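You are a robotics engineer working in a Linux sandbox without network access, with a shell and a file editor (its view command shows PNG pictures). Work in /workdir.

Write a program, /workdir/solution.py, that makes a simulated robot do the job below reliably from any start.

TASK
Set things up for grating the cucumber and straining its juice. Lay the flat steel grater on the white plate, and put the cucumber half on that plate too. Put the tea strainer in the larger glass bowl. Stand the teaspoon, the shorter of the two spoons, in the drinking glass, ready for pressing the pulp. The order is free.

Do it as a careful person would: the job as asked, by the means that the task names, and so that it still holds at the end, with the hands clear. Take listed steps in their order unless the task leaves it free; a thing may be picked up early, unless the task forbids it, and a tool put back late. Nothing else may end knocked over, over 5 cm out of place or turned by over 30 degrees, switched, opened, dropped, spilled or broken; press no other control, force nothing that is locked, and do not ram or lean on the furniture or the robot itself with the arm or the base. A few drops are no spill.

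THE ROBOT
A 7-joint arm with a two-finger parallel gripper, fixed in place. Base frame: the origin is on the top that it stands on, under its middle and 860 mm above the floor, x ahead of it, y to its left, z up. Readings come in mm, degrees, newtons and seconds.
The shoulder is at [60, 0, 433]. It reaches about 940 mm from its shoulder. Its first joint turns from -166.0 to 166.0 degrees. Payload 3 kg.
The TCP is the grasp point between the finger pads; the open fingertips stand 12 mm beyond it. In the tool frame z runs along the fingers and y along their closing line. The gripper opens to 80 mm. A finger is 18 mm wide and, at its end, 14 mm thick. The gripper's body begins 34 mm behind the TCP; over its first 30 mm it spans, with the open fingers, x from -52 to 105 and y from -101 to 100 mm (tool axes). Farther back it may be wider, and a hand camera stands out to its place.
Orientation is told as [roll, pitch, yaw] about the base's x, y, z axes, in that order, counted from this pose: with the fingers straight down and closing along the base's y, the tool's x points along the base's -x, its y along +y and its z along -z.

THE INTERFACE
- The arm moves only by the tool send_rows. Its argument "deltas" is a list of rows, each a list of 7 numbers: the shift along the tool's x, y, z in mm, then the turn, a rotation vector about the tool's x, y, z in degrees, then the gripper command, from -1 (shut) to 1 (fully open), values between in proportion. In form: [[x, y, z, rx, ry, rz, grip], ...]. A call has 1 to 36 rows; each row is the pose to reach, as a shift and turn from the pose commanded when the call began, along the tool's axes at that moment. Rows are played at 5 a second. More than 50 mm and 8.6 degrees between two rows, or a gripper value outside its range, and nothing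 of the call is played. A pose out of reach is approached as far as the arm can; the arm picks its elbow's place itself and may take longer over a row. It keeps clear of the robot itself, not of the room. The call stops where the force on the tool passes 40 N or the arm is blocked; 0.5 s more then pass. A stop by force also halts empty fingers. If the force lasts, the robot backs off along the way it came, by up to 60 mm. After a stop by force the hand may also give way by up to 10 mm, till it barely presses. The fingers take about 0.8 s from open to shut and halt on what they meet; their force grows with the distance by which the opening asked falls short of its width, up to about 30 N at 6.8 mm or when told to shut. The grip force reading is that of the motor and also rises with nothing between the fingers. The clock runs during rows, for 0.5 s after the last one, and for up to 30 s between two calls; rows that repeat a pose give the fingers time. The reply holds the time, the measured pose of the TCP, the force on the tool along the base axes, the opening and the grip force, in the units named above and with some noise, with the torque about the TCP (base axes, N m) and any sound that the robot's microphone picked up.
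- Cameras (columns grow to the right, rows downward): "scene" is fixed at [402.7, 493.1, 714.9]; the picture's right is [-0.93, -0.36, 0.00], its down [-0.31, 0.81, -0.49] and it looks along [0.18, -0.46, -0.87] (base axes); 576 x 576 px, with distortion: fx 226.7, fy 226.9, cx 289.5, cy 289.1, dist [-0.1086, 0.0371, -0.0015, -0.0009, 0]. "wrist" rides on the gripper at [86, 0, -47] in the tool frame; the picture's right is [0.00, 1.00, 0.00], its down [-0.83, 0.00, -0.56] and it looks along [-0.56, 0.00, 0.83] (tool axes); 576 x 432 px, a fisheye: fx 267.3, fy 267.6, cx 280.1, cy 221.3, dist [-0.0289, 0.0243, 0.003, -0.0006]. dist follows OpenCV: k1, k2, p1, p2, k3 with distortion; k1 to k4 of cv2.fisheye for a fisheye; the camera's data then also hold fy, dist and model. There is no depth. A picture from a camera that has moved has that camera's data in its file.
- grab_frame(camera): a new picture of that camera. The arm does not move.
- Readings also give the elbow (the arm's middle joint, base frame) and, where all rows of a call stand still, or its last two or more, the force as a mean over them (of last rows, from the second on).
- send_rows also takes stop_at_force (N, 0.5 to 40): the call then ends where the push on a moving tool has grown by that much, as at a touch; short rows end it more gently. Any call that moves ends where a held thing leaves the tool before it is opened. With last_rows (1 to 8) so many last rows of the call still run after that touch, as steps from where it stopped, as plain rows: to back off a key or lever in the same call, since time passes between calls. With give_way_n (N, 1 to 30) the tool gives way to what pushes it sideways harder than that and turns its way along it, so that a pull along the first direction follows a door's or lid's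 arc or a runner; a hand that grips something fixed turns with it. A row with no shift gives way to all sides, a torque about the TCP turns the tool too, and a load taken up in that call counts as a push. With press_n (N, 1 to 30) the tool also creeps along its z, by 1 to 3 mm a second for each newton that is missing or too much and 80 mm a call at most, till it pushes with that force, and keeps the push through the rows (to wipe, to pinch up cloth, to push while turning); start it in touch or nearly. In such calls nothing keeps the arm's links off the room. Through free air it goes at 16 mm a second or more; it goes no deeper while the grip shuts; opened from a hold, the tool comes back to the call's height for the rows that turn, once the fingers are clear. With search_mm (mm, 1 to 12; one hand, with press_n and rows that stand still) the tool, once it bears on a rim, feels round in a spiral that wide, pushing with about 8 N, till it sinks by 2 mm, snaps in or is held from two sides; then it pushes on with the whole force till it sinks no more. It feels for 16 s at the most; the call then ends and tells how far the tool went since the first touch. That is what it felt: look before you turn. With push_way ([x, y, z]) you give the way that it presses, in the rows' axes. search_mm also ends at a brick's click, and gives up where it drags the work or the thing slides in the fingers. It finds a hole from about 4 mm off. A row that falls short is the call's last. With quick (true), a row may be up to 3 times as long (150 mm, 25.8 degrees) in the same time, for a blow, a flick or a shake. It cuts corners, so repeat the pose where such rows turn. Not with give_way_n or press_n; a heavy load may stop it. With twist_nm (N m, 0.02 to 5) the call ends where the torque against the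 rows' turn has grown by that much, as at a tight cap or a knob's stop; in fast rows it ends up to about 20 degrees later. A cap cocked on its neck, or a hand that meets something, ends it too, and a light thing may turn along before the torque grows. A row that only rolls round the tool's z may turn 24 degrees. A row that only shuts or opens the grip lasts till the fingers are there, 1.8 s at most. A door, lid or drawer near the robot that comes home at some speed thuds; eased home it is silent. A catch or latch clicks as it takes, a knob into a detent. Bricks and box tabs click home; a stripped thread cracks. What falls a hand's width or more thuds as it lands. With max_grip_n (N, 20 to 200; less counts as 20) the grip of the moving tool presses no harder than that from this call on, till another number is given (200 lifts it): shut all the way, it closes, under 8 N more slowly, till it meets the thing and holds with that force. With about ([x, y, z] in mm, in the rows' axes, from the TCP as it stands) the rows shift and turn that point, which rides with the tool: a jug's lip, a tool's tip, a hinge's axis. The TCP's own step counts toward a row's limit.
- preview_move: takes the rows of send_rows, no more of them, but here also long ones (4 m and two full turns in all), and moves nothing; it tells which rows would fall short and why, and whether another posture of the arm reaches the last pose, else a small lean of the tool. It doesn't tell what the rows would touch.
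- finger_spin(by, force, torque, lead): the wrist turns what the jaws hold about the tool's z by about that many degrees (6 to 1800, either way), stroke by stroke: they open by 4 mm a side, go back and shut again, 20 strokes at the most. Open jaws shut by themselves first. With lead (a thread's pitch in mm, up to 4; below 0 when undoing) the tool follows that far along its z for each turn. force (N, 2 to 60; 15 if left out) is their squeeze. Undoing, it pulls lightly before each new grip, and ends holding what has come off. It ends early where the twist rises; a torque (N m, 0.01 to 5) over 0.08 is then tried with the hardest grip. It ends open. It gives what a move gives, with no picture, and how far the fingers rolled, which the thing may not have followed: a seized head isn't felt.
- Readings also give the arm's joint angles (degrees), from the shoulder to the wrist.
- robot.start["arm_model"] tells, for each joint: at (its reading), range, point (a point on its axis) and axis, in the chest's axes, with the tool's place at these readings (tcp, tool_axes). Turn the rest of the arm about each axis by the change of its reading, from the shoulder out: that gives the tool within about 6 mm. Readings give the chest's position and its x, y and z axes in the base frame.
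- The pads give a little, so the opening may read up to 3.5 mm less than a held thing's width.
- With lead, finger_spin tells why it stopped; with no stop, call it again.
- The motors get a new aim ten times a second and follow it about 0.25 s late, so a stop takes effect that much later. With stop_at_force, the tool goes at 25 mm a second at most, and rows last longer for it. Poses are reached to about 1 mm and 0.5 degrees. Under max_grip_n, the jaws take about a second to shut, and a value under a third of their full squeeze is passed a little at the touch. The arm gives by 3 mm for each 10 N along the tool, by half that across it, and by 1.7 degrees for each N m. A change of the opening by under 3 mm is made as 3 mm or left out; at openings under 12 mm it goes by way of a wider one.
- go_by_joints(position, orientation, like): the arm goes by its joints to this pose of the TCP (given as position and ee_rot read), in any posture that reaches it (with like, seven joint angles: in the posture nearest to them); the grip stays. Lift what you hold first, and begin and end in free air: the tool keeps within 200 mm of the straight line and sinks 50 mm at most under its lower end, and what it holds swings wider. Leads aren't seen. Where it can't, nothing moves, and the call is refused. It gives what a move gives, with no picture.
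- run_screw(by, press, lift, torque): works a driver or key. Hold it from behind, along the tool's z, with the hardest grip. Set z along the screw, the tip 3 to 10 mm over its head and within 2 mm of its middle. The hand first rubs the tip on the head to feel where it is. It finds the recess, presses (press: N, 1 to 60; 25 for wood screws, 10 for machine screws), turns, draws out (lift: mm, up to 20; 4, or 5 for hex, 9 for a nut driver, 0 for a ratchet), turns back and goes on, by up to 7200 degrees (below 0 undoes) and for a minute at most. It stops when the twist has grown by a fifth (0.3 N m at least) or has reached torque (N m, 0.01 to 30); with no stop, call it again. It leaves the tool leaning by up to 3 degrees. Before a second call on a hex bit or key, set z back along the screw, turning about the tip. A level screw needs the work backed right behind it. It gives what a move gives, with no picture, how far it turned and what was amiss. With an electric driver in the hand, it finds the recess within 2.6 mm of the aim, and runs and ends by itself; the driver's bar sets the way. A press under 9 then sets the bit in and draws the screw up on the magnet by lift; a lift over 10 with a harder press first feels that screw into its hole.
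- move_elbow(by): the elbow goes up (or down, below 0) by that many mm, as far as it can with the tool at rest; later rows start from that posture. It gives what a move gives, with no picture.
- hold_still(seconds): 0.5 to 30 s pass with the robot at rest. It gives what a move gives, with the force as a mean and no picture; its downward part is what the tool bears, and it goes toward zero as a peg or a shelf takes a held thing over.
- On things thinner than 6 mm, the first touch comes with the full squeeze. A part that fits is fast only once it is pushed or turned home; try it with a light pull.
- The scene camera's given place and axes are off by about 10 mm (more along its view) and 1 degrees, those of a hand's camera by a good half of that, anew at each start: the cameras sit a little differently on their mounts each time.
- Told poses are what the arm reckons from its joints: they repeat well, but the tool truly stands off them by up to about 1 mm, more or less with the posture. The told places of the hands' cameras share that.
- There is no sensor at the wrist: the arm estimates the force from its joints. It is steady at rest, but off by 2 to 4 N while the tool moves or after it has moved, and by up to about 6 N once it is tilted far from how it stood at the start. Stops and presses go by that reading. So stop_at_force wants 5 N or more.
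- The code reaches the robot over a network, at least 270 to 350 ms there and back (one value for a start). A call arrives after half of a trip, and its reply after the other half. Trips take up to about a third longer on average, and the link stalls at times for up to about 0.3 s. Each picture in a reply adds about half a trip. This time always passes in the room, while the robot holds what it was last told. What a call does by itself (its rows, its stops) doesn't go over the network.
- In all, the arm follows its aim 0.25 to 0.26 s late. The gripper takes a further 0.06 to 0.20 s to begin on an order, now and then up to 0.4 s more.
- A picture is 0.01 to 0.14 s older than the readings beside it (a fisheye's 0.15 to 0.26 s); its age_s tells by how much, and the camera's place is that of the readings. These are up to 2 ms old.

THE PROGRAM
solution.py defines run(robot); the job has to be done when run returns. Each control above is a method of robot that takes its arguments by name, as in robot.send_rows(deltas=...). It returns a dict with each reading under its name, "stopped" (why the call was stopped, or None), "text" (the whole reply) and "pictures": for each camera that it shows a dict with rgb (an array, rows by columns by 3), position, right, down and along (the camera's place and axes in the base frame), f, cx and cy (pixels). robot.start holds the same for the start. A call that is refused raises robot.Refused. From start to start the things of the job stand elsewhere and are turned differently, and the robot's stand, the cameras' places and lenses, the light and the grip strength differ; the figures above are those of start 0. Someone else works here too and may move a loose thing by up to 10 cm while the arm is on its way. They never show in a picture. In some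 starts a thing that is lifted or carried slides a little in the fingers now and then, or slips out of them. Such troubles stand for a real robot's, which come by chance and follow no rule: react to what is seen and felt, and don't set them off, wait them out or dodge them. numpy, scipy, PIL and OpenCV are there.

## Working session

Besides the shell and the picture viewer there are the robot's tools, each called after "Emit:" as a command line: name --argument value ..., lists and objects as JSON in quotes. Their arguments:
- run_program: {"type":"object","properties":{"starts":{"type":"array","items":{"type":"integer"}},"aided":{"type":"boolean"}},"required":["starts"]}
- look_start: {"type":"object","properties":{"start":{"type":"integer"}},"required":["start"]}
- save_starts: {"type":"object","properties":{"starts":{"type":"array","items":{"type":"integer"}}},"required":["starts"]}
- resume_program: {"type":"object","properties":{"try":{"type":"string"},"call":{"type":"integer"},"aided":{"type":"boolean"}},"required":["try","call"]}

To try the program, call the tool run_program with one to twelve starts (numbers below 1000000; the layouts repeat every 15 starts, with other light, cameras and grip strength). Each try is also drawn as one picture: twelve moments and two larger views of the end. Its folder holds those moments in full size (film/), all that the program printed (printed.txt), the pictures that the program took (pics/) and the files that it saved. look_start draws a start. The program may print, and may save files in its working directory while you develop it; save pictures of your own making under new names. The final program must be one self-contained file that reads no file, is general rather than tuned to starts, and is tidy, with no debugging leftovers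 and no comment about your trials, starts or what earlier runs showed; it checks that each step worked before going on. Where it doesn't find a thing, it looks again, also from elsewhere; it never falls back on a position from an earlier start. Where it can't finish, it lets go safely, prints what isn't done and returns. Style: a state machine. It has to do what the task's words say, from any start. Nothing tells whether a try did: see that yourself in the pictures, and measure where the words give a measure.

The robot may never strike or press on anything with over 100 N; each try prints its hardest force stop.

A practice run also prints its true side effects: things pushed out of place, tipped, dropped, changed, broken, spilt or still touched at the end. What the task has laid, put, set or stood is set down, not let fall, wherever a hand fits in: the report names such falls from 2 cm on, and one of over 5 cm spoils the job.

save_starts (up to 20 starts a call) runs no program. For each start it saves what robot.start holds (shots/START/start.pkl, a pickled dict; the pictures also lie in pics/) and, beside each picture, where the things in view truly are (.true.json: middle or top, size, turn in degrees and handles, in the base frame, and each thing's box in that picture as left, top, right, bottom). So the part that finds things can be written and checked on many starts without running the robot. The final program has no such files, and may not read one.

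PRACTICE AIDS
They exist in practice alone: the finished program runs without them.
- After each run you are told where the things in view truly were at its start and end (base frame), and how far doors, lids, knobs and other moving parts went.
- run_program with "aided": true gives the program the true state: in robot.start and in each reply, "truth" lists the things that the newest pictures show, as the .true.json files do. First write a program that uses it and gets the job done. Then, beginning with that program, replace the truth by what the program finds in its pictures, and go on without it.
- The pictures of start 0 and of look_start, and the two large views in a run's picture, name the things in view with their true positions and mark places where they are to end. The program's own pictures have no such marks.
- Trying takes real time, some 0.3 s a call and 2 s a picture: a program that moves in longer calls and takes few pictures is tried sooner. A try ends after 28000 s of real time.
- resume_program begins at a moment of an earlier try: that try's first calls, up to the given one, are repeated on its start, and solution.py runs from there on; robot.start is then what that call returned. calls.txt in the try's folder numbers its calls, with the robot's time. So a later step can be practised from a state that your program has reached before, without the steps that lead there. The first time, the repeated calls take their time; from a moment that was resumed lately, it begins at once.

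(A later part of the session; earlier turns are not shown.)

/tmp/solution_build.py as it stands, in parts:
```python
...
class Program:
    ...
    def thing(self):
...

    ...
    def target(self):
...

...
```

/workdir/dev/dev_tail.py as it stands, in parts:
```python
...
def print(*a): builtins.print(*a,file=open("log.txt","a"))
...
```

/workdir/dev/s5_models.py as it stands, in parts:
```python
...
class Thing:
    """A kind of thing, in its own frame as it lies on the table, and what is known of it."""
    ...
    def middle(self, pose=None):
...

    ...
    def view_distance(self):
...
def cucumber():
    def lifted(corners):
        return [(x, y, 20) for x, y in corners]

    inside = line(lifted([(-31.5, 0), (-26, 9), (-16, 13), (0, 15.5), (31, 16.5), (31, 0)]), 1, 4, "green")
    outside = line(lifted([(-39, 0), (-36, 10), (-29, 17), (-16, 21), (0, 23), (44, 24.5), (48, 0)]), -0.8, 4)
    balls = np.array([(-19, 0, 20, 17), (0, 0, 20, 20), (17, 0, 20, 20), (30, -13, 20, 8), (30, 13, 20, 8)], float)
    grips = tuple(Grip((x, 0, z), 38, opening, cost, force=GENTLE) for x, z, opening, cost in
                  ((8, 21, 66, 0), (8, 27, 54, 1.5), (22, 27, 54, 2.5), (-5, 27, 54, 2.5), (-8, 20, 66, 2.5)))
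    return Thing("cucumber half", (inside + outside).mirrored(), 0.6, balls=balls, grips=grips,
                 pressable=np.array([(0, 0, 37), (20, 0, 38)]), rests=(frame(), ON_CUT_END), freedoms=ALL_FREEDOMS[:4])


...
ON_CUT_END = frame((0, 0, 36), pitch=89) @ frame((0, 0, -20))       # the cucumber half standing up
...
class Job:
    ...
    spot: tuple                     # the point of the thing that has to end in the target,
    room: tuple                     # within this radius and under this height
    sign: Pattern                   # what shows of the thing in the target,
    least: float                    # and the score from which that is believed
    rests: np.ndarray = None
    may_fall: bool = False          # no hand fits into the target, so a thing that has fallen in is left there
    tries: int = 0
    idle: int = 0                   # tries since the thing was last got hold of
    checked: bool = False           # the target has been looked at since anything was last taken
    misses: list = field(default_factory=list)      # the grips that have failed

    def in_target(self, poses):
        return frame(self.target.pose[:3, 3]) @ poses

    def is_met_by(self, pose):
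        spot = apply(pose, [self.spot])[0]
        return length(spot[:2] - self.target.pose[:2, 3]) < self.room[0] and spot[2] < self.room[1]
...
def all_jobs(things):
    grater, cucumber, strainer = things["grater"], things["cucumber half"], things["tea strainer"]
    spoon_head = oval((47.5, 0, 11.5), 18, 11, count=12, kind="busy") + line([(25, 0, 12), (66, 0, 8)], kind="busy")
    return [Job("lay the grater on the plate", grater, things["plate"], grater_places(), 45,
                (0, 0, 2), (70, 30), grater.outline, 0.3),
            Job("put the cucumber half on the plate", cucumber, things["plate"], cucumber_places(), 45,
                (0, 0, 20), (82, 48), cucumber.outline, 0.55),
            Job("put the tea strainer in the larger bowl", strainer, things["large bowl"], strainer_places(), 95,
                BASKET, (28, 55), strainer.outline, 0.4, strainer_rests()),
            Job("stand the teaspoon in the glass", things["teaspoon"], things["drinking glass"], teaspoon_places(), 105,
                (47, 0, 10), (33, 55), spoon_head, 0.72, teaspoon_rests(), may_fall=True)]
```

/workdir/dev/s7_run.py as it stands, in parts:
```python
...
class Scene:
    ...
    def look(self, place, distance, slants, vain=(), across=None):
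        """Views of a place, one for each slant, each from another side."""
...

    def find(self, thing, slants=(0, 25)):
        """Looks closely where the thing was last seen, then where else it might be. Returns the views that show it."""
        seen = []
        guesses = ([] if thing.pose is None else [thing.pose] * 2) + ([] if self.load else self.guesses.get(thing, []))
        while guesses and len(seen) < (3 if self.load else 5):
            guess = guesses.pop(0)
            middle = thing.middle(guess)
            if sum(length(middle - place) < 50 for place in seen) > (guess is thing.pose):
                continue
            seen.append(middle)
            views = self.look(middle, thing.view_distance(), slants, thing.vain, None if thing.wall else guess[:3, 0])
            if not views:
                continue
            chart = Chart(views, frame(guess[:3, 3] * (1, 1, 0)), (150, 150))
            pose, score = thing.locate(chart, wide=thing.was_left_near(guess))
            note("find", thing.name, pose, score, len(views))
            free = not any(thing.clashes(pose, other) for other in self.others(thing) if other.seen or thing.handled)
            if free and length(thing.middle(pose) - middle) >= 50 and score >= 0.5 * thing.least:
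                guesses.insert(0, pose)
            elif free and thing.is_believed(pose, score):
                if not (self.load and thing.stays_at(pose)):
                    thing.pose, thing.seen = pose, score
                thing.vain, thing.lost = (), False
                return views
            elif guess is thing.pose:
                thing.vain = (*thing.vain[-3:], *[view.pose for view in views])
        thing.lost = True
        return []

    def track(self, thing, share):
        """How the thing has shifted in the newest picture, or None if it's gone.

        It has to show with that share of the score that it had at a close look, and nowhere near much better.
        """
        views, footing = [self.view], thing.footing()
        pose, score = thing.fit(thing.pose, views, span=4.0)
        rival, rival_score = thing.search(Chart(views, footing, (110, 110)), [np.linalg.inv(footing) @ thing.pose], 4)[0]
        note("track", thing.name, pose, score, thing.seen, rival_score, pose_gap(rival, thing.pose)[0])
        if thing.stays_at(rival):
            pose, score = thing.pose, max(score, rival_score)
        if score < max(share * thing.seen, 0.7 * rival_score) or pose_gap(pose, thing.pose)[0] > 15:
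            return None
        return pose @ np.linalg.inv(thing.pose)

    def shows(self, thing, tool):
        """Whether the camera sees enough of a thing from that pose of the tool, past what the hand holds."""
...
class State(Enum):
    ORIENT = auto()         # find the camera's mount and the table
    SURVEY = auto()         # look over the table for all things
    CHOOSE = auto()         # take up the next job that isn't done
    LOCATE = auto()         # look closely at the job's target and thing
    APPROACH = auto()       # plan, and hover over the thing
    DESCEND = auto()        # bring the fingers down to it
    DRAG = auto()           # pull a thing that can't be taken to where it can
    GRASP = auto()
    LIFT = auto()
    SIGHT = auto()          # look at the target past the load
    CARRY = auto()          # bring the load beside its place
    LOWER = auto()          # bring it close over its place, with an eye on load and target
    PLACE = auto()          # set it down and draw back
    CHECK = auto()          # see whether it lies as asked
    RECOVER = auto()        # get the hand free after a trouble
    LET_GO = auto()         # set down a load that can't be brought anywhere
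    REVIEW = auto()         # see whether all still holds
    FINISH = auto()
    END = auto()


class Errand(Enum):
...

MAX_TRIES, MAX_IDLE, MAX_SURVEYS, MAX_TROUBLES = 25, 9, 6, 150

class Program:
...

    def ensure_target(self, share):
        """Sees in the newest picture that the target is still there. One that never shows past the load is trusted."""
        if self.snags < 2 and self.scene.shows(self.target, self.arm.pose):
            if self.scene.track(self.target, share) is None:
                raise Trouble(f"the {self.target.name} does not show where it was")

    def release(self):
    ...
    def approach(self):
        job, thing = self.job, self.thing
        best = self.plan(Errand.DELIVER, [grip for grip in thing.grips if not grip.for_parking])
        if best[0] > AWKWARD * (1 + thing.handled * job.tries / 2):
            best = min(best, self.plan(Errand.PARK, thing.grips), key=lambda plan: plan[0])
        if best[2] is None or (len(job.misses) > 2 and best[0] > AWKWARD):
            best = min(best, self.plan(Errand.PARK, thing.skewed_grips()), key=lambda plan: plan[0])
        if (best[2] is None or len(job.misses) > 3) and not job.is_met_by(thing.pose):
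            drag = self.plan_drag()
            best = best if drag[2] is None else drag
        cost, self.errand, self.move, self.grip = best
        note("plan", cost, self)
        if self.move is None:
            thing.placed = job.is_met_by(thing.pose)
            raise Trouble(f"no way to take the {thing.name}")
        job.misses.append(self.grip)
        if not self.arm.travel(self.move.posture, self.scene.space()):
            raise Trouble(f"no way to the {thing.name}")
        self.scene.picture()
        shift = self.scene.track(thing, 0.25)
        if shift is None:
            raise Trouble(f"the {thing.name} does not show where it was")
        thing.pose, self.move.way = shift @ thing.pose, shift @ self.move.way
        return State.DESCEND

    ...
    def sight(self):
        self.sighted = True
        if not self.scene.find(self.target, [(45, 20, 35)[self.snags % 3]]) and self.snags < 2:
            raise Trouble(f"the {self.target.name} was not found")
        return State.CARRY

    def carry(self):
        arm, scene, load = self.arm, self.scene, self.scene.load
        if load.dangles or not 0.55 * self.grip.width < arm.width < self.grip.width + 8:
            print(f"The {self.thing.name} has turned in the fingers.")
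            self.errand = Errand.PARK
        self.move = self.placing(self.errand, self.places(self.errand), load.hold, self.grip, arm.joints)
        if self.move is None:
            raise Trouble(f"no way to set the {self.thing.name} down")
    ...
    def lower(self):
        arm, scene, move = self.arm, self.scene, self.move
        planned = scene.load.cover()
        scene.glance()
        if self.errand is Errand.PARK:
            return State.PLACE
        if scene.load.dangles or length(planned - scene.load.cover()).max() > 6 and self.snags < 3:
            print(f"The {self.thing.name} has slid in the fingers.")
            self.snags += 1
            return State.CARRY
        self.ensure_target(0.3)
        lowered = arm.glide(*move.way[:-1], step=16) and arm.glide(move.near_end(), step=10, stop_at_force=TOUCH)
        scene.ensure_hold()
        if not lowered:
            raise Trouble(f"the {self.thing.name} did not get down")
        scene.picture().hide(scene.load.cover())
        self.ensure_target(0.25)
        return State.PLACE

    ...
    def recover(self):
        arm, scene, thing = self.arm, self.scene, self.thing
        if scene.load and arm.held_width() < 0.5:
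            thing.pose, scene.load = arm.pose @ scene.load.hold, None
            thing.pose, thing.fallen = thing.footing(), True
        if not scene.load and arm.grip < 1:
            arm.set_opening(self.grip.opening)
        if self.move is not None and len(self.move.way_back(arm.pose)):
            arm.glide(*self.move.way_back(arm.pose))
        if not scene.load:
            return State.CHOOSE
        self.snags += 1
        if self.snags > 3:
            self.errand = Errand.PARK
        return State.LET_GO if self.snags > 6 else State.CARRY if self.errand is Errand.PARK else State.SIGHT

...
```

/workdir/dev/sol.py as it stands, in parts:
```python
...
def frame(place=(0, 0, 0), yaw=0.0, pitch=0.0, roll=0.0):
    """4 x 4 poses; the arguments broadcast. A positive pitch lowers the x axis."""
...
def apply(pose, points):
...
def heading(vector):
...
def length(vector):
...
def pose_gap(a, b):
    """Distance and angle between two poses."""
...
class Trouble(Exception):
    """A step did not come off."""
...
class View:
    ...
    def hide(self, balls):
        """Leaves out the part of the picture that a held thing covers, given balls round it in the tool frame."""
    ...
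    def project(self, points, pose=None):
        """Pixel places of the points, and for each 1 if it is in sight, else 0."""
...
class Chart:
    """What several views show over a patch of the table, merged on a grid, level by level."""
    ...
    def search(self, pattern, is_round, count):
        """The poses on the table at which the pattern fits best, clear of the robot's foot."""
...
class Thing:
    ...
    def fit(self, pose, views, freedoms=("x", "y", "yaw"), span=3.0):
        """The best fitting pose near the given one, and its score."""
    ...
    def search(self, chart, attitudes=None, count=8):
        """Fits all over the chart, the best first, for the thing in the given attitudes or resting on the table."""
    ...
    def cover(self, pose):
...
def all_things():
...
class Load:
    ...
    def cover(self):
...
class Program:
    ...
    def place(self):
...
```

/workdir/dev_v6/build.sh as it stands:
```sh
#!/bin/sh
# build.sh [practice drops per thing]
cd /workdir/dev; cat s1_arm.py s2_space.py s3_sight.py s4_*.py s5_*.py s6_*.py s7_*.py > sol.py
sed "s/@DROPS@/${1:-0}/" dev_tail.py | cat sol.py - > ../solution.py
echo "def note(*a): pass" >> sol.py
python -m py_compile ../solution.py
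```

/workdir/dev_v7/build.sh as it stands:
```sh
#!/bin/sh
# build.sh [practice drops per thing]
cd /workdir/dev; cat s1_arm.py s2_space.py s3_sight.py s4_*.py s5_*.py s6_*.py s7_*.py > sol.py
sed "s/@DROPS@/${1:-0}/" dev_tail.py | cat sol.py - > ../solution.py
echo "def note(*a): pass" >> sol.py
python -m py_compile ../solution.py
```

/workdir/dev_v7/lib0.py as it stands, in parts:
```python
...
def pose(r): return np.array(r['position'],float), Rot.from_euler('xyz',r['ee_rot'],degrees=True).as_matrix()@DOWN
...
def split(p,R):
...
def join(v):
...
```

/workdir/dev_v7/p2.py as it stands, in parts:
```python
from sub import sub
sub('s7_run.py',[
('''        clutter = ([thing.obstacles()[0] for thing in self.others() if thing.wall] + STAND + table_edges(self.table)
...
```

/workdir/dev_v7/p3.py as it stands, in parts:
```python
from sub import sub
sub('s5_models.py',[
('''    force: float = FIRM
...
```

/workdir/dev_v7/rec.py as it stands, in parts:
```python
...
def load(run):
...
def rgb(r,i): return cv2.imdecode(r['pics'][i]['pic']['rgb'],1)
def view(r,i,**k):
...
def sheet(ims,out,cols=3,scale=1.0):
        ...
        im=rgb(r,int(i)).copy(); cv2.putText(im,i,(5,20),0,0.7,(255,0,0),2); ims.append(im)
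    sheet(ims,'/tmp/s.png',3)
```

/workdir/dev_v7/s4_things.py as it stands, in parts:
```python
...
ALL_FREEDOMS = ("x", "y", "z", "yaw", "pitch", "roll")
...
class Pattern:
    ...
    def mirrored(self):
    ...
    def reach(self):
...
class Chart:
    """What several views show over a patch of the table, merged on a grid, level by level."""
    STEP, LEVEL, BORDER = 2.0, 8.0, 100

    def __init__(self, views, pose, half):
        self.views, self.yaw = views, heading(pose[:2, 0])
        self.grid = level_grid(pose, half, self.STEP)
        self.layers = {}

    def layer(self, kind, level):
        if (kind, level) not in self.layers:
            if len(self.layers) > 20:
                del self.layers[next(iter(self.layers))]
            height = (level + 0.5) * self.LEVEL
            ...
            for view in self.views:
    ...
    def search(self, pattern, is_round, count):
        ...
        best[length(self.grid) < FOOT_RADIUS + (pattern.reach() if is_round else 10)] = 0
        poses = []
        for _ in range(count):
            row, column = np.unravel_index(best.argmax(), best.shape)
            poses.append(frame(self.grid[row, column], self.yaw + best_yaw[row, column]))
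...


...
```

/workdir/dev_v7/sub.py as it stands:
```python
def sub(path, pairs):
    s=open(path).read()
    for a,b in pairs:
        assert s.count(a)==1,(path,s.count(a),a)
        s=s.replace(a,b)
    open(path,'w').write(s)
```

```bash
cd /workdir/dev; cat > t50.py <<'EOF'
# loaded views of targets: true score against best false score
from sol import *
import rec,sys,glob,re,os
NAMES={'large glass bowl':'large bowl','tumbler':'drinking glass','small glass bowl':'small bowl','dip dish':'dish','rose water bottle':'bottle'}
CZ={'grater':2,'cucumber half':19,'tea strainer':24,'teaspoon':7}
for run in sys.argv[1:]:
    r=rec.load(run); T=all_things(); log=open(f'/workdir/runs/{run}/log.txt').read().split('\n')
    st=None; hold=None
    for l in log:
        if l.startswith('== '): st=l.split()[1]; name=' '.join(l.split(' call')[0].split()[2:])
        m=re.match(r'   hold .* \[(-?\d+), (-?\d+), (-?\d+)\] y(-?\d+) t(\d+) true',l)
        if st in('SIGHT','LOWER') and (l.startswith('   find') or l.startswith('   track')):
            i=int(re.search(r'pic (\d+)',l).group(1)); tn=re.match(r'   \w+ (.*) score',l).group(1)
            if tn!='large bowl': continue
            tr={}
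            for k in range(i+1):
                for t in r['pics'][k]['truth'] or []:
                    if 'centre' in t: tr[NAMES.get(t['name'],t['name'])]=t
            v=rec.view(r,i); th=T[tn]; ld=T[name]; t=tr[name]
            # the load, roughly from the truth
            box=t.get('box')
            W=None
            R=frame(t['centre'],t.get('yaw',0),t.get('tilt',0))@frame((0,0,-CZ[name]))
            v.hide(ld.cover(np.linalg.inv(v.tool)@R))
            true=frame(np.array(tr[tn]['centre'])*(1,1,0))
            p,s=th.fit(true,[v])
            others=[(np.array(tr[n]['centre'])*(1,1,0),T[n].wall[-1][0]) for n in('plate','drinking glass','small bowl','dish') if n in tr]
            ch=Chart([v],true,(200,200)); fits=th.search(ch,count=40)
            bad=[(q,x) for q,x in fits if pose_gap(q,true)[0]>15]
            free=[(q,x) for q,x in bad if all(length(q[:3,3]-c)>0.8*(rr+80) for c,rr in others)]
            tight=[(q,x) for q,x in bad if all(length(q[:3,3]-c)>(rr+42) for c,rr in others)]
            print(run,st,i,'true %.2f sight %.2f'%(s,v.project(apply(true,th.outline.points))[1].mean()),'| false %.2f'%bad[0][1],'| free %.2f at %.0f'%((free[0][1],pose_gap(free[0][0],true)[0]) if free else (0,0)),'| cam d %.0f z %.0f'%(length(v.place[:2]-true[:2,3]),v.place[2]),flush=True)
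EOF
python t50.py 032_start5{6,7,8} 032_start6{0,1} 031_start5{1,2,3,4,5}
```

```text
032_start56 LOWER 82 true 0.18 sight 0.32 | false 0.14 | free 0.14 at 164 | cam d 81 z 281
032_start56 SIGHT 83 true 0.16 sight 0.62 | false 0.18 | free 0.18 at 85 | cam d 70 z 226
032_start56 SIGHT 84 true 0.22 sight 0.69 | false 0.18 | free 0.18 at 164 | cam d 90 z 225
032_start56 SIGHT 85 true 0.35 sight 0.58 | false 0.26 | free 0.26 at 169 | cam d 109 z 225
032_start56 LOWER 86 true 0.13 sight 0.54 | false 0.27 | free 0.27 at 27 | cam d 226 z 221
032_start56 SIGHT 87 true 0.27 sight 0.89 | false 0.18 | free 0.18 at 30 | cam d 150 z 194
032_start57 LOWER 76 true 0.10 sight 0.39 | false 0.19 | free 0.19 at 165 | cam d 282 z 222
032_start57 SIGHT 77 true 0.40 sight 0.77 | false 0.28 | free 0.18 at 161 | cam d 155 z 228
032_start57 LOWER 78 true 0.06 sight 0.42 | false 0.15 | free 0.15 at 177 | cam d 238 z 222
032_start57 SIGHT 79 true 0.26 sight 0.94 | false 0.45 | free 0.17 at 139 | cam d 147 z 194
032_start58 SIGHT 63 true 0.34 sight 1.00 | false 0.21 | free 0.21 at 175 | cam d 162 z 201
032_start58 LOWER 64 true 0.17 sight 0.73 | false 0.14 | free 0.14 at 17 | cam d 211 z 229
032_start60 LOWER 70 true 0.32 sight 0.93 | false 0.18 | free 0.15 at 159 | cam d 152 z 221
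032_start60 SIGHT 71 true 0.19 sight 0.63 | false 0.16 | free 0.16 at 188 | cam d 190 z 226
032_start60 SIGHT 72 true 0.43 sight 0.93 | false 0.16 | free 0.16 at 125 | cam d 95 z 222
032_start60 LOWER 73 true 0.11 sight 0.82 | false 0.17 | free 0.17 at 15 | cam d 195 z 221
032_start60 SIGHT 74 true 0.28 sight 0.89 | false 0.17 | free 0.17 at 44 | cam d 141 z 194
032_start61 LOWER 91 true 0.23 sight 0.68 | false 0.24 | free 0.24 at 29 | cam d 237 z 241
032_start61 SIGHT 92 true 0.32 sight 1.00 | false 0.29 | free 0.20 at 24 | cam d 159 z 172
032_start61 SIGHT 93 true 0.21 sight 0.70 | false 0.35 | free 0.18 at 132 | cam d 145 z 167
032_start61 SIGHT 94 true 0.33 sight 0.72 | false 0.33 | free 0.17 at 95 | cam d 39 z 233
032_start61 SIGHT 95 true 0.16 sight 1.00 | false 0.25 | free 0.21 at 107 | cam d 185 z 168
032_start61 SIGHT 96 true 0.32 sight 0.73 | false 0.33 | free 0.16 at 114 | cam d 40 z 232
032_start61 LOWER 116 true 0.10 sight 0.74 | false 0.22 | free 0.22 at 148 | cam d 135 z 194
032_start61 LOWER 117 true 0.09 sight 0.38 | false 0.23 | free 0.23 at 140 | cam d 45 z 142
032_start61 SIGHT 118 true 0.19 sight 0.76 | false 0.21 | free 0.21 at 113 | cam d 56 z 248
032_start61 SIGHT 119 true 0.19 sight 1.00 | false 0.25 | free 0.19 at 63 | cam d 255 z 173
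032_start61 SIGHT 120 true 0.08 sight 0.47 | false 0.22 | free 0.22 at 110 | cam d 377 z 167
032_start61 LOWER 132 true 0.12 sight 0.52 | false 0.16 | free 0.14 at 95 | cam d 191 z 242
032_start61 SIGHT 133 true 0.44 sight 0.74 | false 0.23 | free 0.15 at 152 | cam d 55 z 259
032_start61 LOWER 134 true 0.21 sight 0.78 | false 0.16 | free 0.13 at 19 | cam d 167 z 242
031_start51 LOWER 57 true 0.25 sight 0.91 | false 0.30 | free 0.12 at 80 | cam d 115 z 231
031_start52 LOWER 48 true 0.07 sight 0.44 | false 0.15 | free 0.15 at 100 | cam d 236 z 220
031_start52 SIGHT 49 true 0.32 sight 0.78 | false 0.21 | free 0.21 at 29 | cam d 109 z 225
031_start52 LOWER 50 true 0.21 sight 0.88 | false 0.18 | free 0.18 at 171 | cam d 197 z 220
031_start53 LOWER 58 true 0.11 sight 0.57 | false 0.45 | free 0.23 at 154 | cam d 222 z 199
031_start53 SIGHT 59 true 0.14 sight 0.91 | false 0.33 | free 0.33 at 137 | cam d 145 z 196
031_start53 SIGHT 60 true 0.20 sight 0.83 | false 0.44 | free 0.44 at 138 | cam d 104 z 229
031_start53 SIGHT 61 true 0.12 sight 0.78 | false 0.29 | free 0.27 at 140 | cam d 151 z 192
031_start53 SIGHT 62 true 0.12 sight 0.17 | false 0.29 | free 0.22 at 134 | cam d 211 z 192
031_start53 SIGHT 63 true 0.13 sight 0.78 | false 0.30 | free 0.22 at 141 | cam d 152 z 192
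031_start53 LOWER 64 true 0.14 sight 0.75 | false 0.26 | free 0.21 at 152 | cam d 145 z 199
031_start54 LOWER 56 true 0.14 sight 0.51 | false 0.16 | free 0.16 at 82 | cam d 231 z 226
031_start55 LOWER 62 true 0.29 sight 0.53 | false 0.14 | free 0.14 at 157 | cam d 198 z 249
031_start55 SIGHT 63 true 0.23 sight 1.00 | false 0.19 | free 0.19 at 70 | cam d 178 z 175
031_start55 LOWER 64 true 0.25 sight 0.57 | false 0.14 | free 0.14 at 157 | cam d 190 z 249
```

```bash
cd /workdir/dev; python - <<'EOF'
import rec,cv2
ims=[]
for run,i in (('031_start53',59),('031_start53',61),('032_start61',116),('032_start60',73),('032_start57',78),('031_start54',56)):
    r=rec.load(run); im=rec.rgb(r,i).copy(); cv2.putText(im,f'{run} {i}',(5,20),0,0.7,(255,0,0),2); ims.append(im)
rec.sheet(ims,'/tmp/s.png',3)
EOF
```

```text
(no output)
```

View /tmp/s.png

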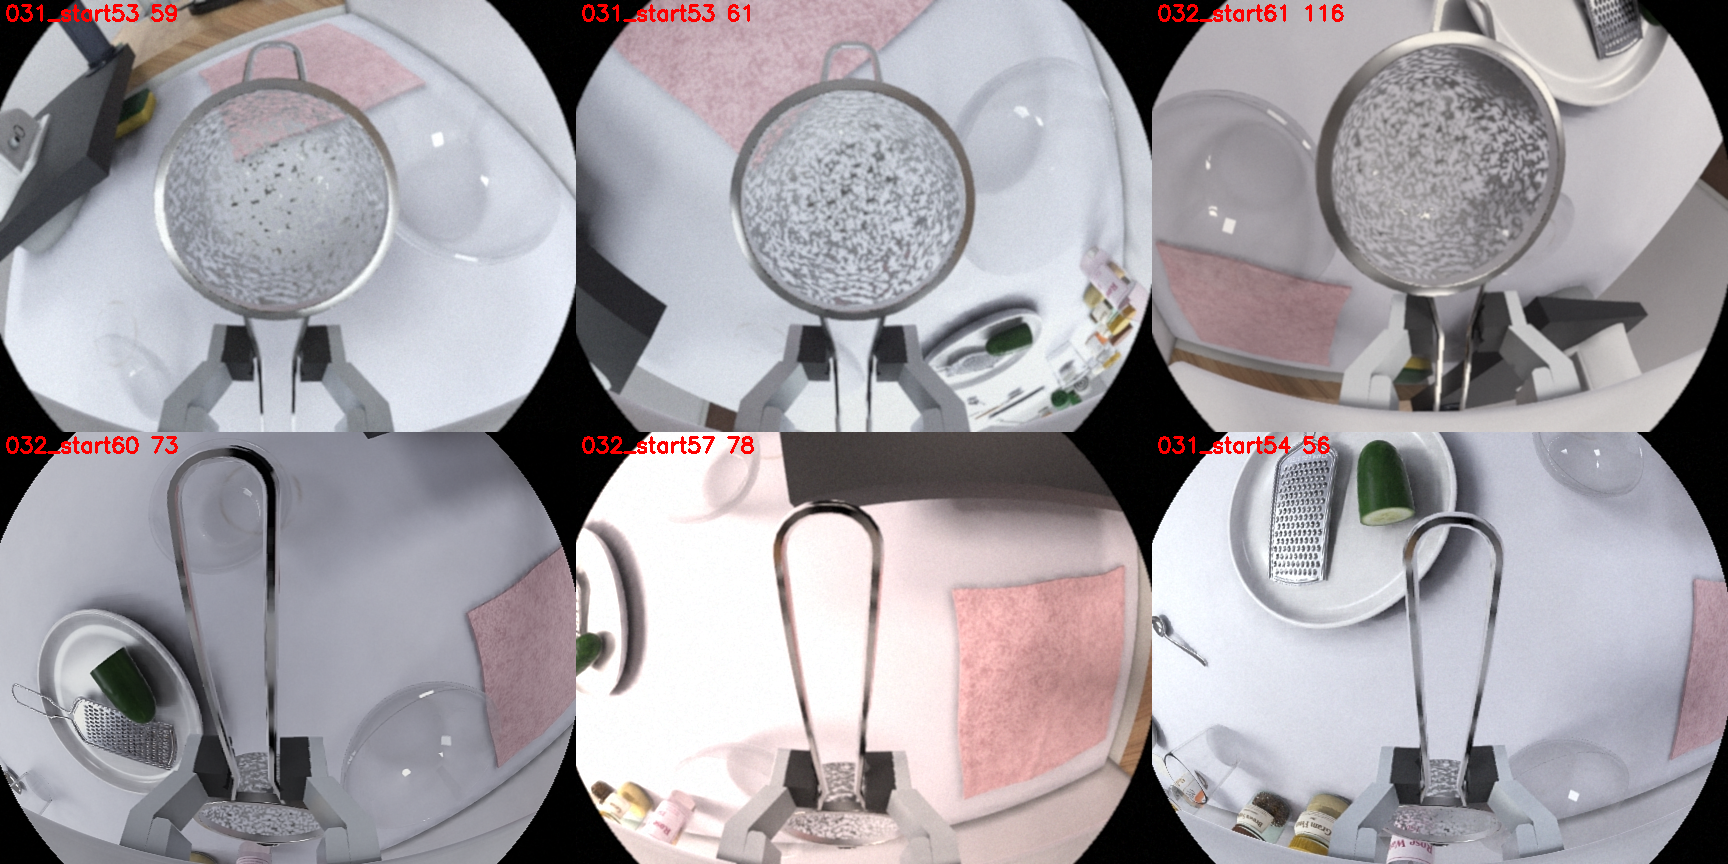

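```bash
cd /workdir/runs; grep -h -E 'track (large bowl|plate|drinking glass)' 03[012]*/log.txt 02[1-9]*/log.txt | sed -E 's/\[[^]]*\]//g' | awk '{n=$2; if(n!="plate"){$3=""}; print}' | sed -E 's/ +/ /g' | awk '{printf "%s s %s seen %s riv %s at %s err %s\n",$2,$4,$6,$8,$10,$13}' | sort -k1,1 -k11,11n > /tmp/tr.txt; grep -c . /tmp/tr.txt; grep '^large' /tmp/tr.txt | cut -d' ' -f2- | paste - - | column -t; echo; grep -v '^large' /tmp/tr.txt | awk '$11>10 || $3<0.35*$5 || $3<0.8*$7' | paste - - | column -t
```

```text
141
bash: column: command not found
bash: column: command not found
```

```bash
grep '^large' /tmp/tr.txt | cut -d' ' -f3,5,7,9,11 | paste - - - - ; echo; grep -v '^large' /tmp/tr.txt | awk '$11>10 || $3<0.35*$5 || $3<0.8*$7' | cut -d' ' -f1,3,5,7,9,11 | paste - - -
```

```text
0.24 0.24 0.24 1 0.5	0.23 0.40 0.23 2 0.7	0.12 0.54 0.21 15 1.1	0.26 0.50 0.26 2 1.1
0.23 0.35 0.18 4 1.2	0.09 0.37 0.17 37 2.1	0.17 0.30 0.14 14 2.3	0.26 0.42 0.26 1 2.3
0.13 0.37 0.13 1 2.8	0.25 0.60 0.26 2 2.8	0.11 0.43 0.17 15 3.0	0.19 0.26 0.19 6 3.0
0.17 0.51 0.29 9 3.3	0.21 0.41 0.20 13 3.4	0.14 0.39 0.14 3 3.5	0.24 0.65 0.25 3 3.6
0.12 0.47 0.14 31 3.8	0.13 0.25 0.12 43 4.0	0.21 0.54 0.21 5 4.1	0.06 0.40 0.14 78 4.7
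0.11 0.49 0.15 33 4.8	0.14 0.43 0.16 72 4.9	0.17 0.48 0.17 7 5.1	0.11 0.39 0.19 32 6.4
0.19 0.44 0.22 6 7.3	0.27 0.53 0.28 2 9.3	0.08 0.52 0.07 82 9.6	0.13 0.39 0.27 27 10.0
0.25 0.23 0.25 14 10.7	0.04 0.19 0.14 18 45.5	0.02 0.58 0.24 61 64.6	-0.00 0.49 0.18 64 72.6
0.05 0.51 0.14 98 84.5			

drinking 0.30 0.88 0.29 120 3.0	drinking 0.24 0.86 0.25 115 5.5	drinking 0.05 0.89 0.43 49 44.3
drinking -0.00 0.89 0.58 55 50.6	drinking 0.04 0.76 0.24 61 82.7	drinking 0.05 0.81 0.32 76 82.9
plate 0.22 0.64 0.22 7 5.6	plate 0.42 0.88 0.54 2 5.9	plate 0.38 0.96 0.38 12 14.0
plate 0.03 0.88 0.14 119 47.6	plate 0.07 0.89 0.50 46 56.4	plate 0.12 0.91 0.52 71 58.4
plate 0.02 0.96 0.48 80 70.0	plate 0.04 0.79 0.50 65 71.1	plate 0.01 0.92 0.31 75 71.8
plate 0.03 0.92 0.38 91 72.3	plate 0.00 0.90 0.45 74 76.7	plate 0.07 0.78 0.14 27 80.5
plate 0.00 0.88 0.25 90 82.0		
```

```bash
cd /workdir/dev; mkdir -p ../dev_v8 && cp s?_*.py dev_tail.py ../dev_v8/ 2>/dev/null; ls -d ../dev_v* dev_v* 2>/dev/null; cat > /tmp/p.py <<'EOF'
from sub import sub
sub('s4_things.py',[
('''    """What several views show over a patch of the table, merged on a grid, level by level."""
    STEP, LEVEL, BORDER = 2.0, 8.0, 100

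    def __init__(self, views, pose, half):
        self.views, self.yaw = views, heading(pose[:2, 0])
''','''    """What several views show over a patch of the table, merged on a grid, level by level.

    Taken lists (place, radius) of vessels that are known to stand there.
    """
    STEP, LEVEL, BORDER = 2.0, 8.0, 100

    def __init__(self, views, pose, half, taken=()):
        self.views, self.yaw, self.taken = views, heading(pose[:2, 0]), taken
'''),
('''        poses = []
        for _ in range(count):
''','''        for place, radius in self.taken if is_round else ():
            best[length(self.grid - place) < 0.85 * (radius + pattern.reach())] = 0
        poses = []
        for _ in range(count):
'''),
])
sub('s5_models.py',[
('''    return Thing("cucumber half", (inside + outside).mirrored(), 0.6, balls=balls, grips=grips,
                 pressable=np.array([(0, 0, 37), (20, 0, 38)]), rests=(frame(), ON_CUT_END), freedoms=ALL_FREEDOMS[:4])
''','''    return Thing("cucumber half", (inside + outside).mirrored(), 0.6, balls=balls, grips=grips,
                 rests=(frame(), ON_CUT_END), freedoms=ALL_FREEDOMS[:4])
'''),
("(0, 0, 20), (82, 48)","(0, 0, 20), (88, 48)"),
('''    checked: bool = False  ''','''    alarms: int = 0                 # how often the target has not shown past the load
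    checked: bool = False  '''),
])
sub('s7_run.py',[
('''        guesses = ([] if thing.pose is None else [thing.pose] * 2) + ([] if self.load else self.guesses.get(thing, []))
        while guesses and len(seen) < (3 if self.load else 5):
''','''        guesses = ([] if thing.pose is None else [thing.pose] * 2) + self.guesses.get(thing, [])
        while guesses and len(seen) < (1 if self.load else 5):
'''),
('''            chart = Chart(views, frame(guess[:3, 3] * (1, 1, 0)), (150, 150))
''','''            chart = self.chart(thing, views, frame(guess[:3, 3] * (1, 1, 0)), 150)
'''),
('''            if free and length(thing.middle(pose) - middle) >= 50 and score >= 0.5 * thing.least:
''','''            if free and not self.load and length(thing.middle(pose) - middle) >= 50 and score >= 0.5 * thing.least:
'''),
('''    def find(self, thing, slants=(0, 25)):
''','''    def chart(self, thing, views, footing, half):
        """A chart for finding the thing near a level frame on the table."""
        taken = [(other.pose[:3, 3], other.wall[-1][0]) for other in self.others(thing) if other.wall and other.seen]
        return Chart(views, footing, (half, half), taken)

    def find(self, thing, slants=(0, 25)):
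'''),
('''    def track(self, thing, share):
''','''    def track(self, thing, share, rival_share=0.7):
'''),
('''        It has to show with that share of the score that it had at a close look, and nowhere near much better.
''','''        It has to show with those shares of the score that it had at a close look and of the best score nearby.
'''),
('''        rival, rival_score = thing.search(Chart(views, footing, (110, 110)), [np.linalg.inv(footing) @ thing.pose], 4)[0]
''','''        chart = self.chart(thing, views, footing, 110)
        rival, rival_score = thing.search(chart, [np.linalg.inv(footing) @ thing.pose], 4)[0]
'''),
("0.7 * rival_score)","rival_share * rival_score)"),
('''    SIGHT = auto()          # look at the target past the load
''','''    SIGHT = auto()          # look past the load at a target that won't show from the way in
    SEEK = auto()           # look past the load for a target that may have been moved
'''),
("MAX_TRIES, MAX_IDLE, MAX_SURVEYS, MAX_TROUBLES = 25, 9, 6, 150","MAX_TRIES, MAX_IDLE, MAX_ALARMS, MAX_SURVEYS, MAX_TROUBLES = 25, 9, 3, 6, 150"),
('''    def ensure_target(self, share):
        """Sees in the newest picture that the target is still there. One that never shows past the load is trusted."""
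        if self.snags < 2 and self.scene.shows(self.target, self.arm.pose):
            if self.scene.track(self.target, share) is None:
                raise Trouble(f"the {self.target.name} does not show where it was")
''','''    def ensure_target(self):
        """Sees in the newest picture that the target is still there. One that never shows past the load is trusted."""
        if self.job.alarms < MAX_ALARMS and self.scene.shows(self.target, self.arm.pose):
            if self.scene.track(self.target, 0.14, 0.35) is None:
                self.job.alarms += 1
                raise Trouble(f"the {self.target.name} does not show where it was")
'''),
('''        if (best[2] is None or len(job.misses) > 3) and not job.is_met_by(thing.pose):
''','''        if (best[2] is None or len(job.misses) > 3) and thing.pressable is not None and not job.is_met_by(thing.pose):
'''),
('''        self.sighted = True
        if not self.scene.find(self.target, [(45, 20, 35)[self.snags % 3]]) and self.snags < 2:
            raise Trouble(f"the {self.target.name} was not found")
        return State.CARRY
''','''        self.sighted = True
        if self.scene.look(self.target.middle(), self.target.view_distance(), [45]):
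            self.ensure_target()
        return State.CARRY

    def seek(self):
        self.sighted = True
        if not self.scene.find(self.target, (45, 25)):
            print(f"The {self.target.name} can't be found past the {self.thing.name}.")
            self.errand = Errand.PARK
        return State.CARRY
'''),
("self.ensure_target(0.3)","self.ensure_target()"),
("self.ensure_target(0.25)","self.ensure_target()"),
("State.CARRY if self.errand is Errand.PARK else State.SIGHT","State.CARRY if self.errand is Errand.PARK else State.SEEK"),
])
EOF
PYTHONPATH=. python /tmp/p.py && ./build.sh && grep -n "def locate" -A8 s5_models.py
```

```text
../dev_v1
../dev_v2
../dev_v3
../dev_v4
../dev_v5
../dev_v6
../dev_v7
../dev_v8
88:    def locate(self, chart, wide):
89-        """The best fit on the chart and its score.
90-
91-        A thing that was handled may also lie on low things, and in a wide search lean against tall ones.
92-        """
93-        pose, score = self.search(chart)[0]
94-        if self.wall and self.pose is not None:
95-            stay, stay_score = self.fit(self.pose, chart.views)
96-            if stay_score > max(self.least, 0.6 * score):
```

```bash
cd /workdir/dev; cat > /tmp/p.py <<'EOF'
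from sub import sub
sub('s5_models.py',[("if stay_score > max(self.least, 0.6 * score):","if stay_score > 0.55 * max(self.least, score):")])
EOF
PYTHONPATH=. python /tmp/p.py && ./build.sh
```

```text
(no output)
```

Emit:
run_program --starts '[56,61,53,57,52]' --aided true

```text
start 56: the program ran to its end; ended at 1005 s after 403 calls; force stops 0; side effects: none; picture: runs/033_start56/film.png
truly, at the start (base frame, mm): grater middle [842.0, -41.0, 2.0], turned -99.0 degrees; plate middle [520.0, 169.0, 11.0], turned -2.0 degrees; cucumber half middle [462.0, -24.0, 19.0], turned 30.0 degrees; tea strainer middle [264.0, -41.0, 24.0], turned 131.0 degrees; large glass bowl middle [191.0, 505.0, 35.0], turned -99.0 degrees; teaspoon middle [772.0, 156.0, 7.0], turned 70.0 degrees; tumbler middle [673.0, 400.0, 46.0], turned -17.0 degrees
truly, at the end (base frame, mm): grater middle [546.0, 212.0, 18.0], turned 121.0 degrees; plate middle [520.0, 169.0, 11.0], turned -2.0 degrees; cucumber half middle [461.0, 149.0, 29.0], turned -69.0 degrees; tea strainer middle [172.0, 466.0, 58.0], turned 60.0 degrees; large glass bowl middle [191.0, 504.0, 35.0], turned -97.0 degrees; teaspoon middle [684.0, 406.0, 67.0], turned -147.0 degrees; tumbler middle [673.0, 400.0, 46.0], turned -17.0 degrees; lid middle [450.0, 517.0, 144.0], turned 8.0 degrees; face cloth middle [-34.0, 452.0, 3.0], its own corners [[-155.0, 315.0, 4.0], [94.0, 328.0, 3.0], [83.0, 580.0, 4.0], [-166.0, 567.0, 4.0]], 100% lying open; rose water bottle middle [450.0, 517.0, 74.0], turned 8.0 degrees; small glass bowl middle [250.0, 157.0, 24.0], turned 0.0 degrees; lid middle [570.0, 522.0, 86.0], turned -6.0 degrees; gram flour jar middle [570.0, 522.0, 45.0], turned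 -6.0 degrees; oats jar middle [155.0, 568.0, 617.0], turned 58.0 degrees; green clay jar middle [232.0, 591.0, 617.0], turned -15.0 degrees
truly, parts that move: kitchen scale tare button slides from 0 (shut) to 2 (open) mm: -0 at the start, -0 to -0 on the way, -0 at the end; kettle switch turns from 0 (shut) to 14 (open) degrees: 0 at the start, 0 to 0 on the way, 0 at the end; kettle lid turns from 0 (shut) to 82 (open) degrees: -0 at the start, -0 to -0 on the way, -0 at the end

start 61: the program ran to its end; ended at 592 s after 258 calls; force stops 0; side effects: none; picture: runs/033_start61/film.png
truly, at the start (base frame, mm): grater middle [863.0, 36.0, 2.0], turned 73.0 degrees; plate middle [419.0, 326.0, 11.0], turned 91.0 degrees; cucumber half middle [501.0, 125.0, 19.0], turned -79.0 degrees; tea strainer middle [412.0, -62.0, 24.0], turned 1.0 degrees; large glass bowl middle [193.0, 463.0, 35.0], turned -98.0 degrees; teaspoon middle [734.0, 236.0, 7.0], turned 108.0 degrees; tumbler middle [616.0, 393.0, 46.0], turned -129.0 degrees
truly, at the end (base frame, mm): grater middle [371.0, 353.0, 19.0], turned -90.0 degrees; plate middle [419.0, 326.0, 11.0], turned 91.0 degrees; cucumber half middle [410.0, 281.0, 25.0], turned -10.0 degrees; tea strainer middle [174.0, 428.0, 57.0], turned 60.0 degrees; large glass bowl middle [193.0, 463.0, 35.0], turned -98.0 degrees; teaspoon middle [627.0, 399.0, 67.0], turned -153.0 degrees; tumbler middle [616.0, 393.0, 46.0], turned -129.0 degrees; lid middle [400.0, 626.0, 144.0], turned 8.0 degrees; rose water bottle middle [400.0, 626.0, 74.0], turned 8.0 degrees; small glass bowl middle [200.0, 266.0, 24.0], turned 0.0 degrees; face cloth middle [-84.0, 502.0, 3.0], its own corners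 [[-205.0, 365.0, 4.0], [44.0, 378.0, 3.0], [33.0, 630.0, 4.0], [-216.0, 617.0, 4.0]], 100% lying open; lid middle [520.0, 631.0, 86.0], turned -6.0 degrees; gram flour jar middle [520.0, 631.0, 45.0], turned -6.0 degrees; coffee jar middle [292.0, 594.0, 617.0], turned 27.0 degrees; green clay jar middle [182.0, 641.0, 617.0], turned -15.0 degrees; oats jar middle [105.0, 618.0, 617.0], turned 58.0 degrees
truly, parts that move: kitchen scale tare button slides from 0 (shut) to 2 (open) mm: -0 at the start, -0 to -0 on the way, -0 at the end; kettle switch turns from 0 (shut) to 14 (open) degrees: 0 at the start, 0 to 0 on the way, 0 at the end

start 53: the program ran to its end; ended at 1070 s after 432 calls; force stops 0; side effects: none; picture: runs/033_start53/film.png
truly, at the start (base frame, mm): grater middle [875.0, -39.0, 2.0], turned -35.0 degrees; plate middle [557.0, 322.0, 11.0], turned -151.0 degrees; cucumber half middle [655.0, -117.0, 19.0], turned 119.0 degrees; tea strainer middle [231.0, -54.0, 24.0], turned -167.0 degrees; large glass bowl middle [272.0, 482.0, 35.0], turned -152.0 degrees; teaspoon middle [851.0, 197.0, 7.0], turned 176.0 degrees; tumbler middle [820.0, 437.0, 46.0], turned 33.0 degrees; coffee jar middle [392.0, 544.0, 617.0], turned 27.0 degrees; green clay jar middle [282.0, 591.0, 617.0], turned -15.0 degrees; oats jar middle [205.0, 568.0, 617.0], turned 58.0 degrees; oil dropper bottle middle [490.0, 556.0, 610.0], turned -10.0 degrees; lid middle [392.0, 544.0, 659.0], turned 27.0 degrees; lid middle [537.0, 550.0, 144.0], turned 8.0 degrees; small glass bowl middle [337.0, 190.0, 24.0], turned 0.0 degrees; lid middle [282.0, 591.0, 659.0], turned -15.0 degrees; lid middle [490.0, 556.0, 645.0], turned -10.0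 degrees
truly, at the end (base frame, mm): grater middle [577.0, 274.0, 19.0], turned -1.0 degrees; plate middle [557.0, 322.0, 11.0], turned -151.0 degrees; cucumber half middle [595.0, 302.0, 36.0], turned 70.0 degrees; tea strainer middle [242.0, 442.0, 57.0], turned 61.0 degrees; large glass bowl middle [264.0, 475.0, 35.0], turned -151.0 degrees; tumbler middle [820.0, 437.0, 46.0], turned 33.0 degrees; face cloth middle [16.0, 452.0, 3.0], its own corners [[-105.0, 315.0, 4.0], [144.0, 328.0, 3.0], [133.0, 580.0, 4.0], [-116.0, 567.0, 4.0]], 100% lying open; lid middle [537.0, 550.0, 144.0], turned 8.0 degrees; small glass bowl middle [337.0, 190.0, 24.0], turned 0.0 degrees; rose water bottle middle [537.0, 550.0, 74.0], turned 8.0 degrees; oats jar middle [205.0, 568.0, 617.0], turned 58.0 degrees; green clay jar middle [282.0, 591.0, 617.0], turned -15.0 degrees; lid middle [657.0, 555.0, 86.0], turned -6.0 degrees
truly, parts that move: kitchen scale tare button slides from 0 (shut) to 2 (open) mm: -0 at the start, -0 to -0 on the way, -0 at the end; kettle lid turns from 0 (shut) to 82 (open) degrees: -0 at the start, -0 to -0 on the way, -0 at the end; kettle switch turns from 0 (shut) to 14 (open) degrees: 0 at the start, 0 to 0 on the way, 0 at the end

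start 57: the program ran to its end; ended at 930 s after 418 calls; force stops 0; side effects: none; picture: runs/033_start57/film.png
truly, at the start (base frame, mm): grater middle [667.0, -131.0, 2.0], turned -131.0 degrees; plate middle [476.0, 208.0, 11.0], turned 13.0 degrees; cucumber half middle [429.0, -136.0, 19.0], turned 160.0 degrees; tea strainer middle [215.0, -26.0, 24.0], turned 68.0 degrees; large glass bowl middle [271.0, 445.0, 35.0], turned -10.0 degrees; teaspoon middle [850.0, -52.0, 7.0], turned -95.0 degrees; tumbler middle [846.0, 368.0, 46.0], turned -34.0 degrees
truly, at the end (base frame, mm): grater middle [493.0, 164.0, 18.0], turned -1.0 degrees; plate middle [476.0, 208.0, 11.0], turned 13.0 degrees; cucumber half middle [511.0, 193.0, 36.0], turned -109.0 degrees; tea strainer middle [257.0, 483.0, 57.0], turned -69.0 degrees; large glass bowl middle [271.0, 446.0, 35.0], turned -9.0 degrees; tumbler middle [846.0, 368.0, 46.0], turned -34.0 degrees; lid middle [424.0, 500.0, 144.0], turned 8.0 degrees; rose water bottle middle [424.0, 500.0, 74.0], turned 8.0 degrees; small glass bowl middle [224.0, 140.0, 24.0], turned 0.0 degrees; lid middle [544.0, 505.0, 86.0], turned -6.0 degrees; gram flour jar middle [544.0, 505.0, 45.0], turned -6.0 degrees; face cloth middle [-84.0, 402.0, 3.0], its own corners [[-205.0, 265.0, 4.0], [44.0, 278.0, 3.0], [33.0, 530.0, 4.0], [-216.0, 517.0, 4.0]], 100% lying open; lid middle [659.0, 515.0, 86.0], turned -6.0 degrees
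truly, parts that move: kitchen scale tare button slides from 0 (shut) to 2 (open) mm: -0 at the start, -0 to -0 on the way, -0 at the end; kettle switch turns from 0 (shut) to 14 (open) degrees: 0 at the start, 0 to 0 on the way, 0 at the end; dial turns from 0 (shut) to 355 (open) degrees: 0 at the start, 0 to 0 on the way, 0 at the end

start 52: the program ran to its end; ended at 992 s after 444 calls; force stops 0; side effects: none; picture: runs/033_start52/film.png
truly, at the start (base frame, mm): grater middle [700.0, -16.0, 2.0], turned 0.0 degrees; plate middle [500.0, 142.0, 11.0], turned 0.0 degrees; cucumber half middle [421.0, -30.0, 19.0], turned 22.0 degrees; tea strainer middle [324.0, 99.0, 24.0], turned -83.0 degrees; large glass bowl middle [172.0, 568.0, 35.0], turned -167.0 degrees; teaspoon middle [828.0, 2.0, 7.0], turned 83.0 degrees; tumbler middle [615.0, 467.0, 46.0], turned 72.0 degrees
truly, at the end (base frame, mm): grater middle [464.0, 182.0, 19.0], turned -120.0 degrees; plate middle [500.0, 142.0, 11.0], turned 0.0 degrees; cucumber half middle [522.0, 219.0, 25.0], turned -22.0 degrees; tea strainer middle [157.0, 540.0, 56.0], turned 78.0 degrees; large glass bowl middle [170.0, 571.0, 35.0], turned -163.0 degrees; teaspoon middle [626.0, 474.0, 68.0], turned -152.0 degrees; tumbler middle [615.0, 467.0, 46.0], turned 72.0 degrees; lid middle [400.0, 562.0, 144.0], turned 8.0 degrees; rose water bottle middle [400.0, 562.0, 74.0], turned 8.0 degrees; face cloth middle [-84.0, 502.0, 3.0], its own corners [[-205.0, 365.0, 4.0], [44.0, 378.0, 3.0], [33.0, 630.0, 4.0], [-216.0, 617.0, 4.0]], 100% lying open; lid middle [520.0, 567.0, 86.0], turned -6.0 degrees; small glass bowl middle [200.0, 202.0, 24.0], turned 0.0 degrees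; gram flour jar middle [520.0, 567.0, 45.0], turned -6.0 degrees; green clay jar middle [182.0, 641.0, 617.0], turned -15.0 degrees; coffee jar middle [292.0, 594.0, 617.0], turned 27.0 degrees
truly, parts that move: kitchen scale tare button slides from 0 (shut) to 2 (open) mm: -0 at the start, -0 to -0 on the way, -0 at the end; kettle switch turns from 0 (shut) to 14 (open) degrees: 0 at the start, 0 to 0 on the way, 0 at the end
```

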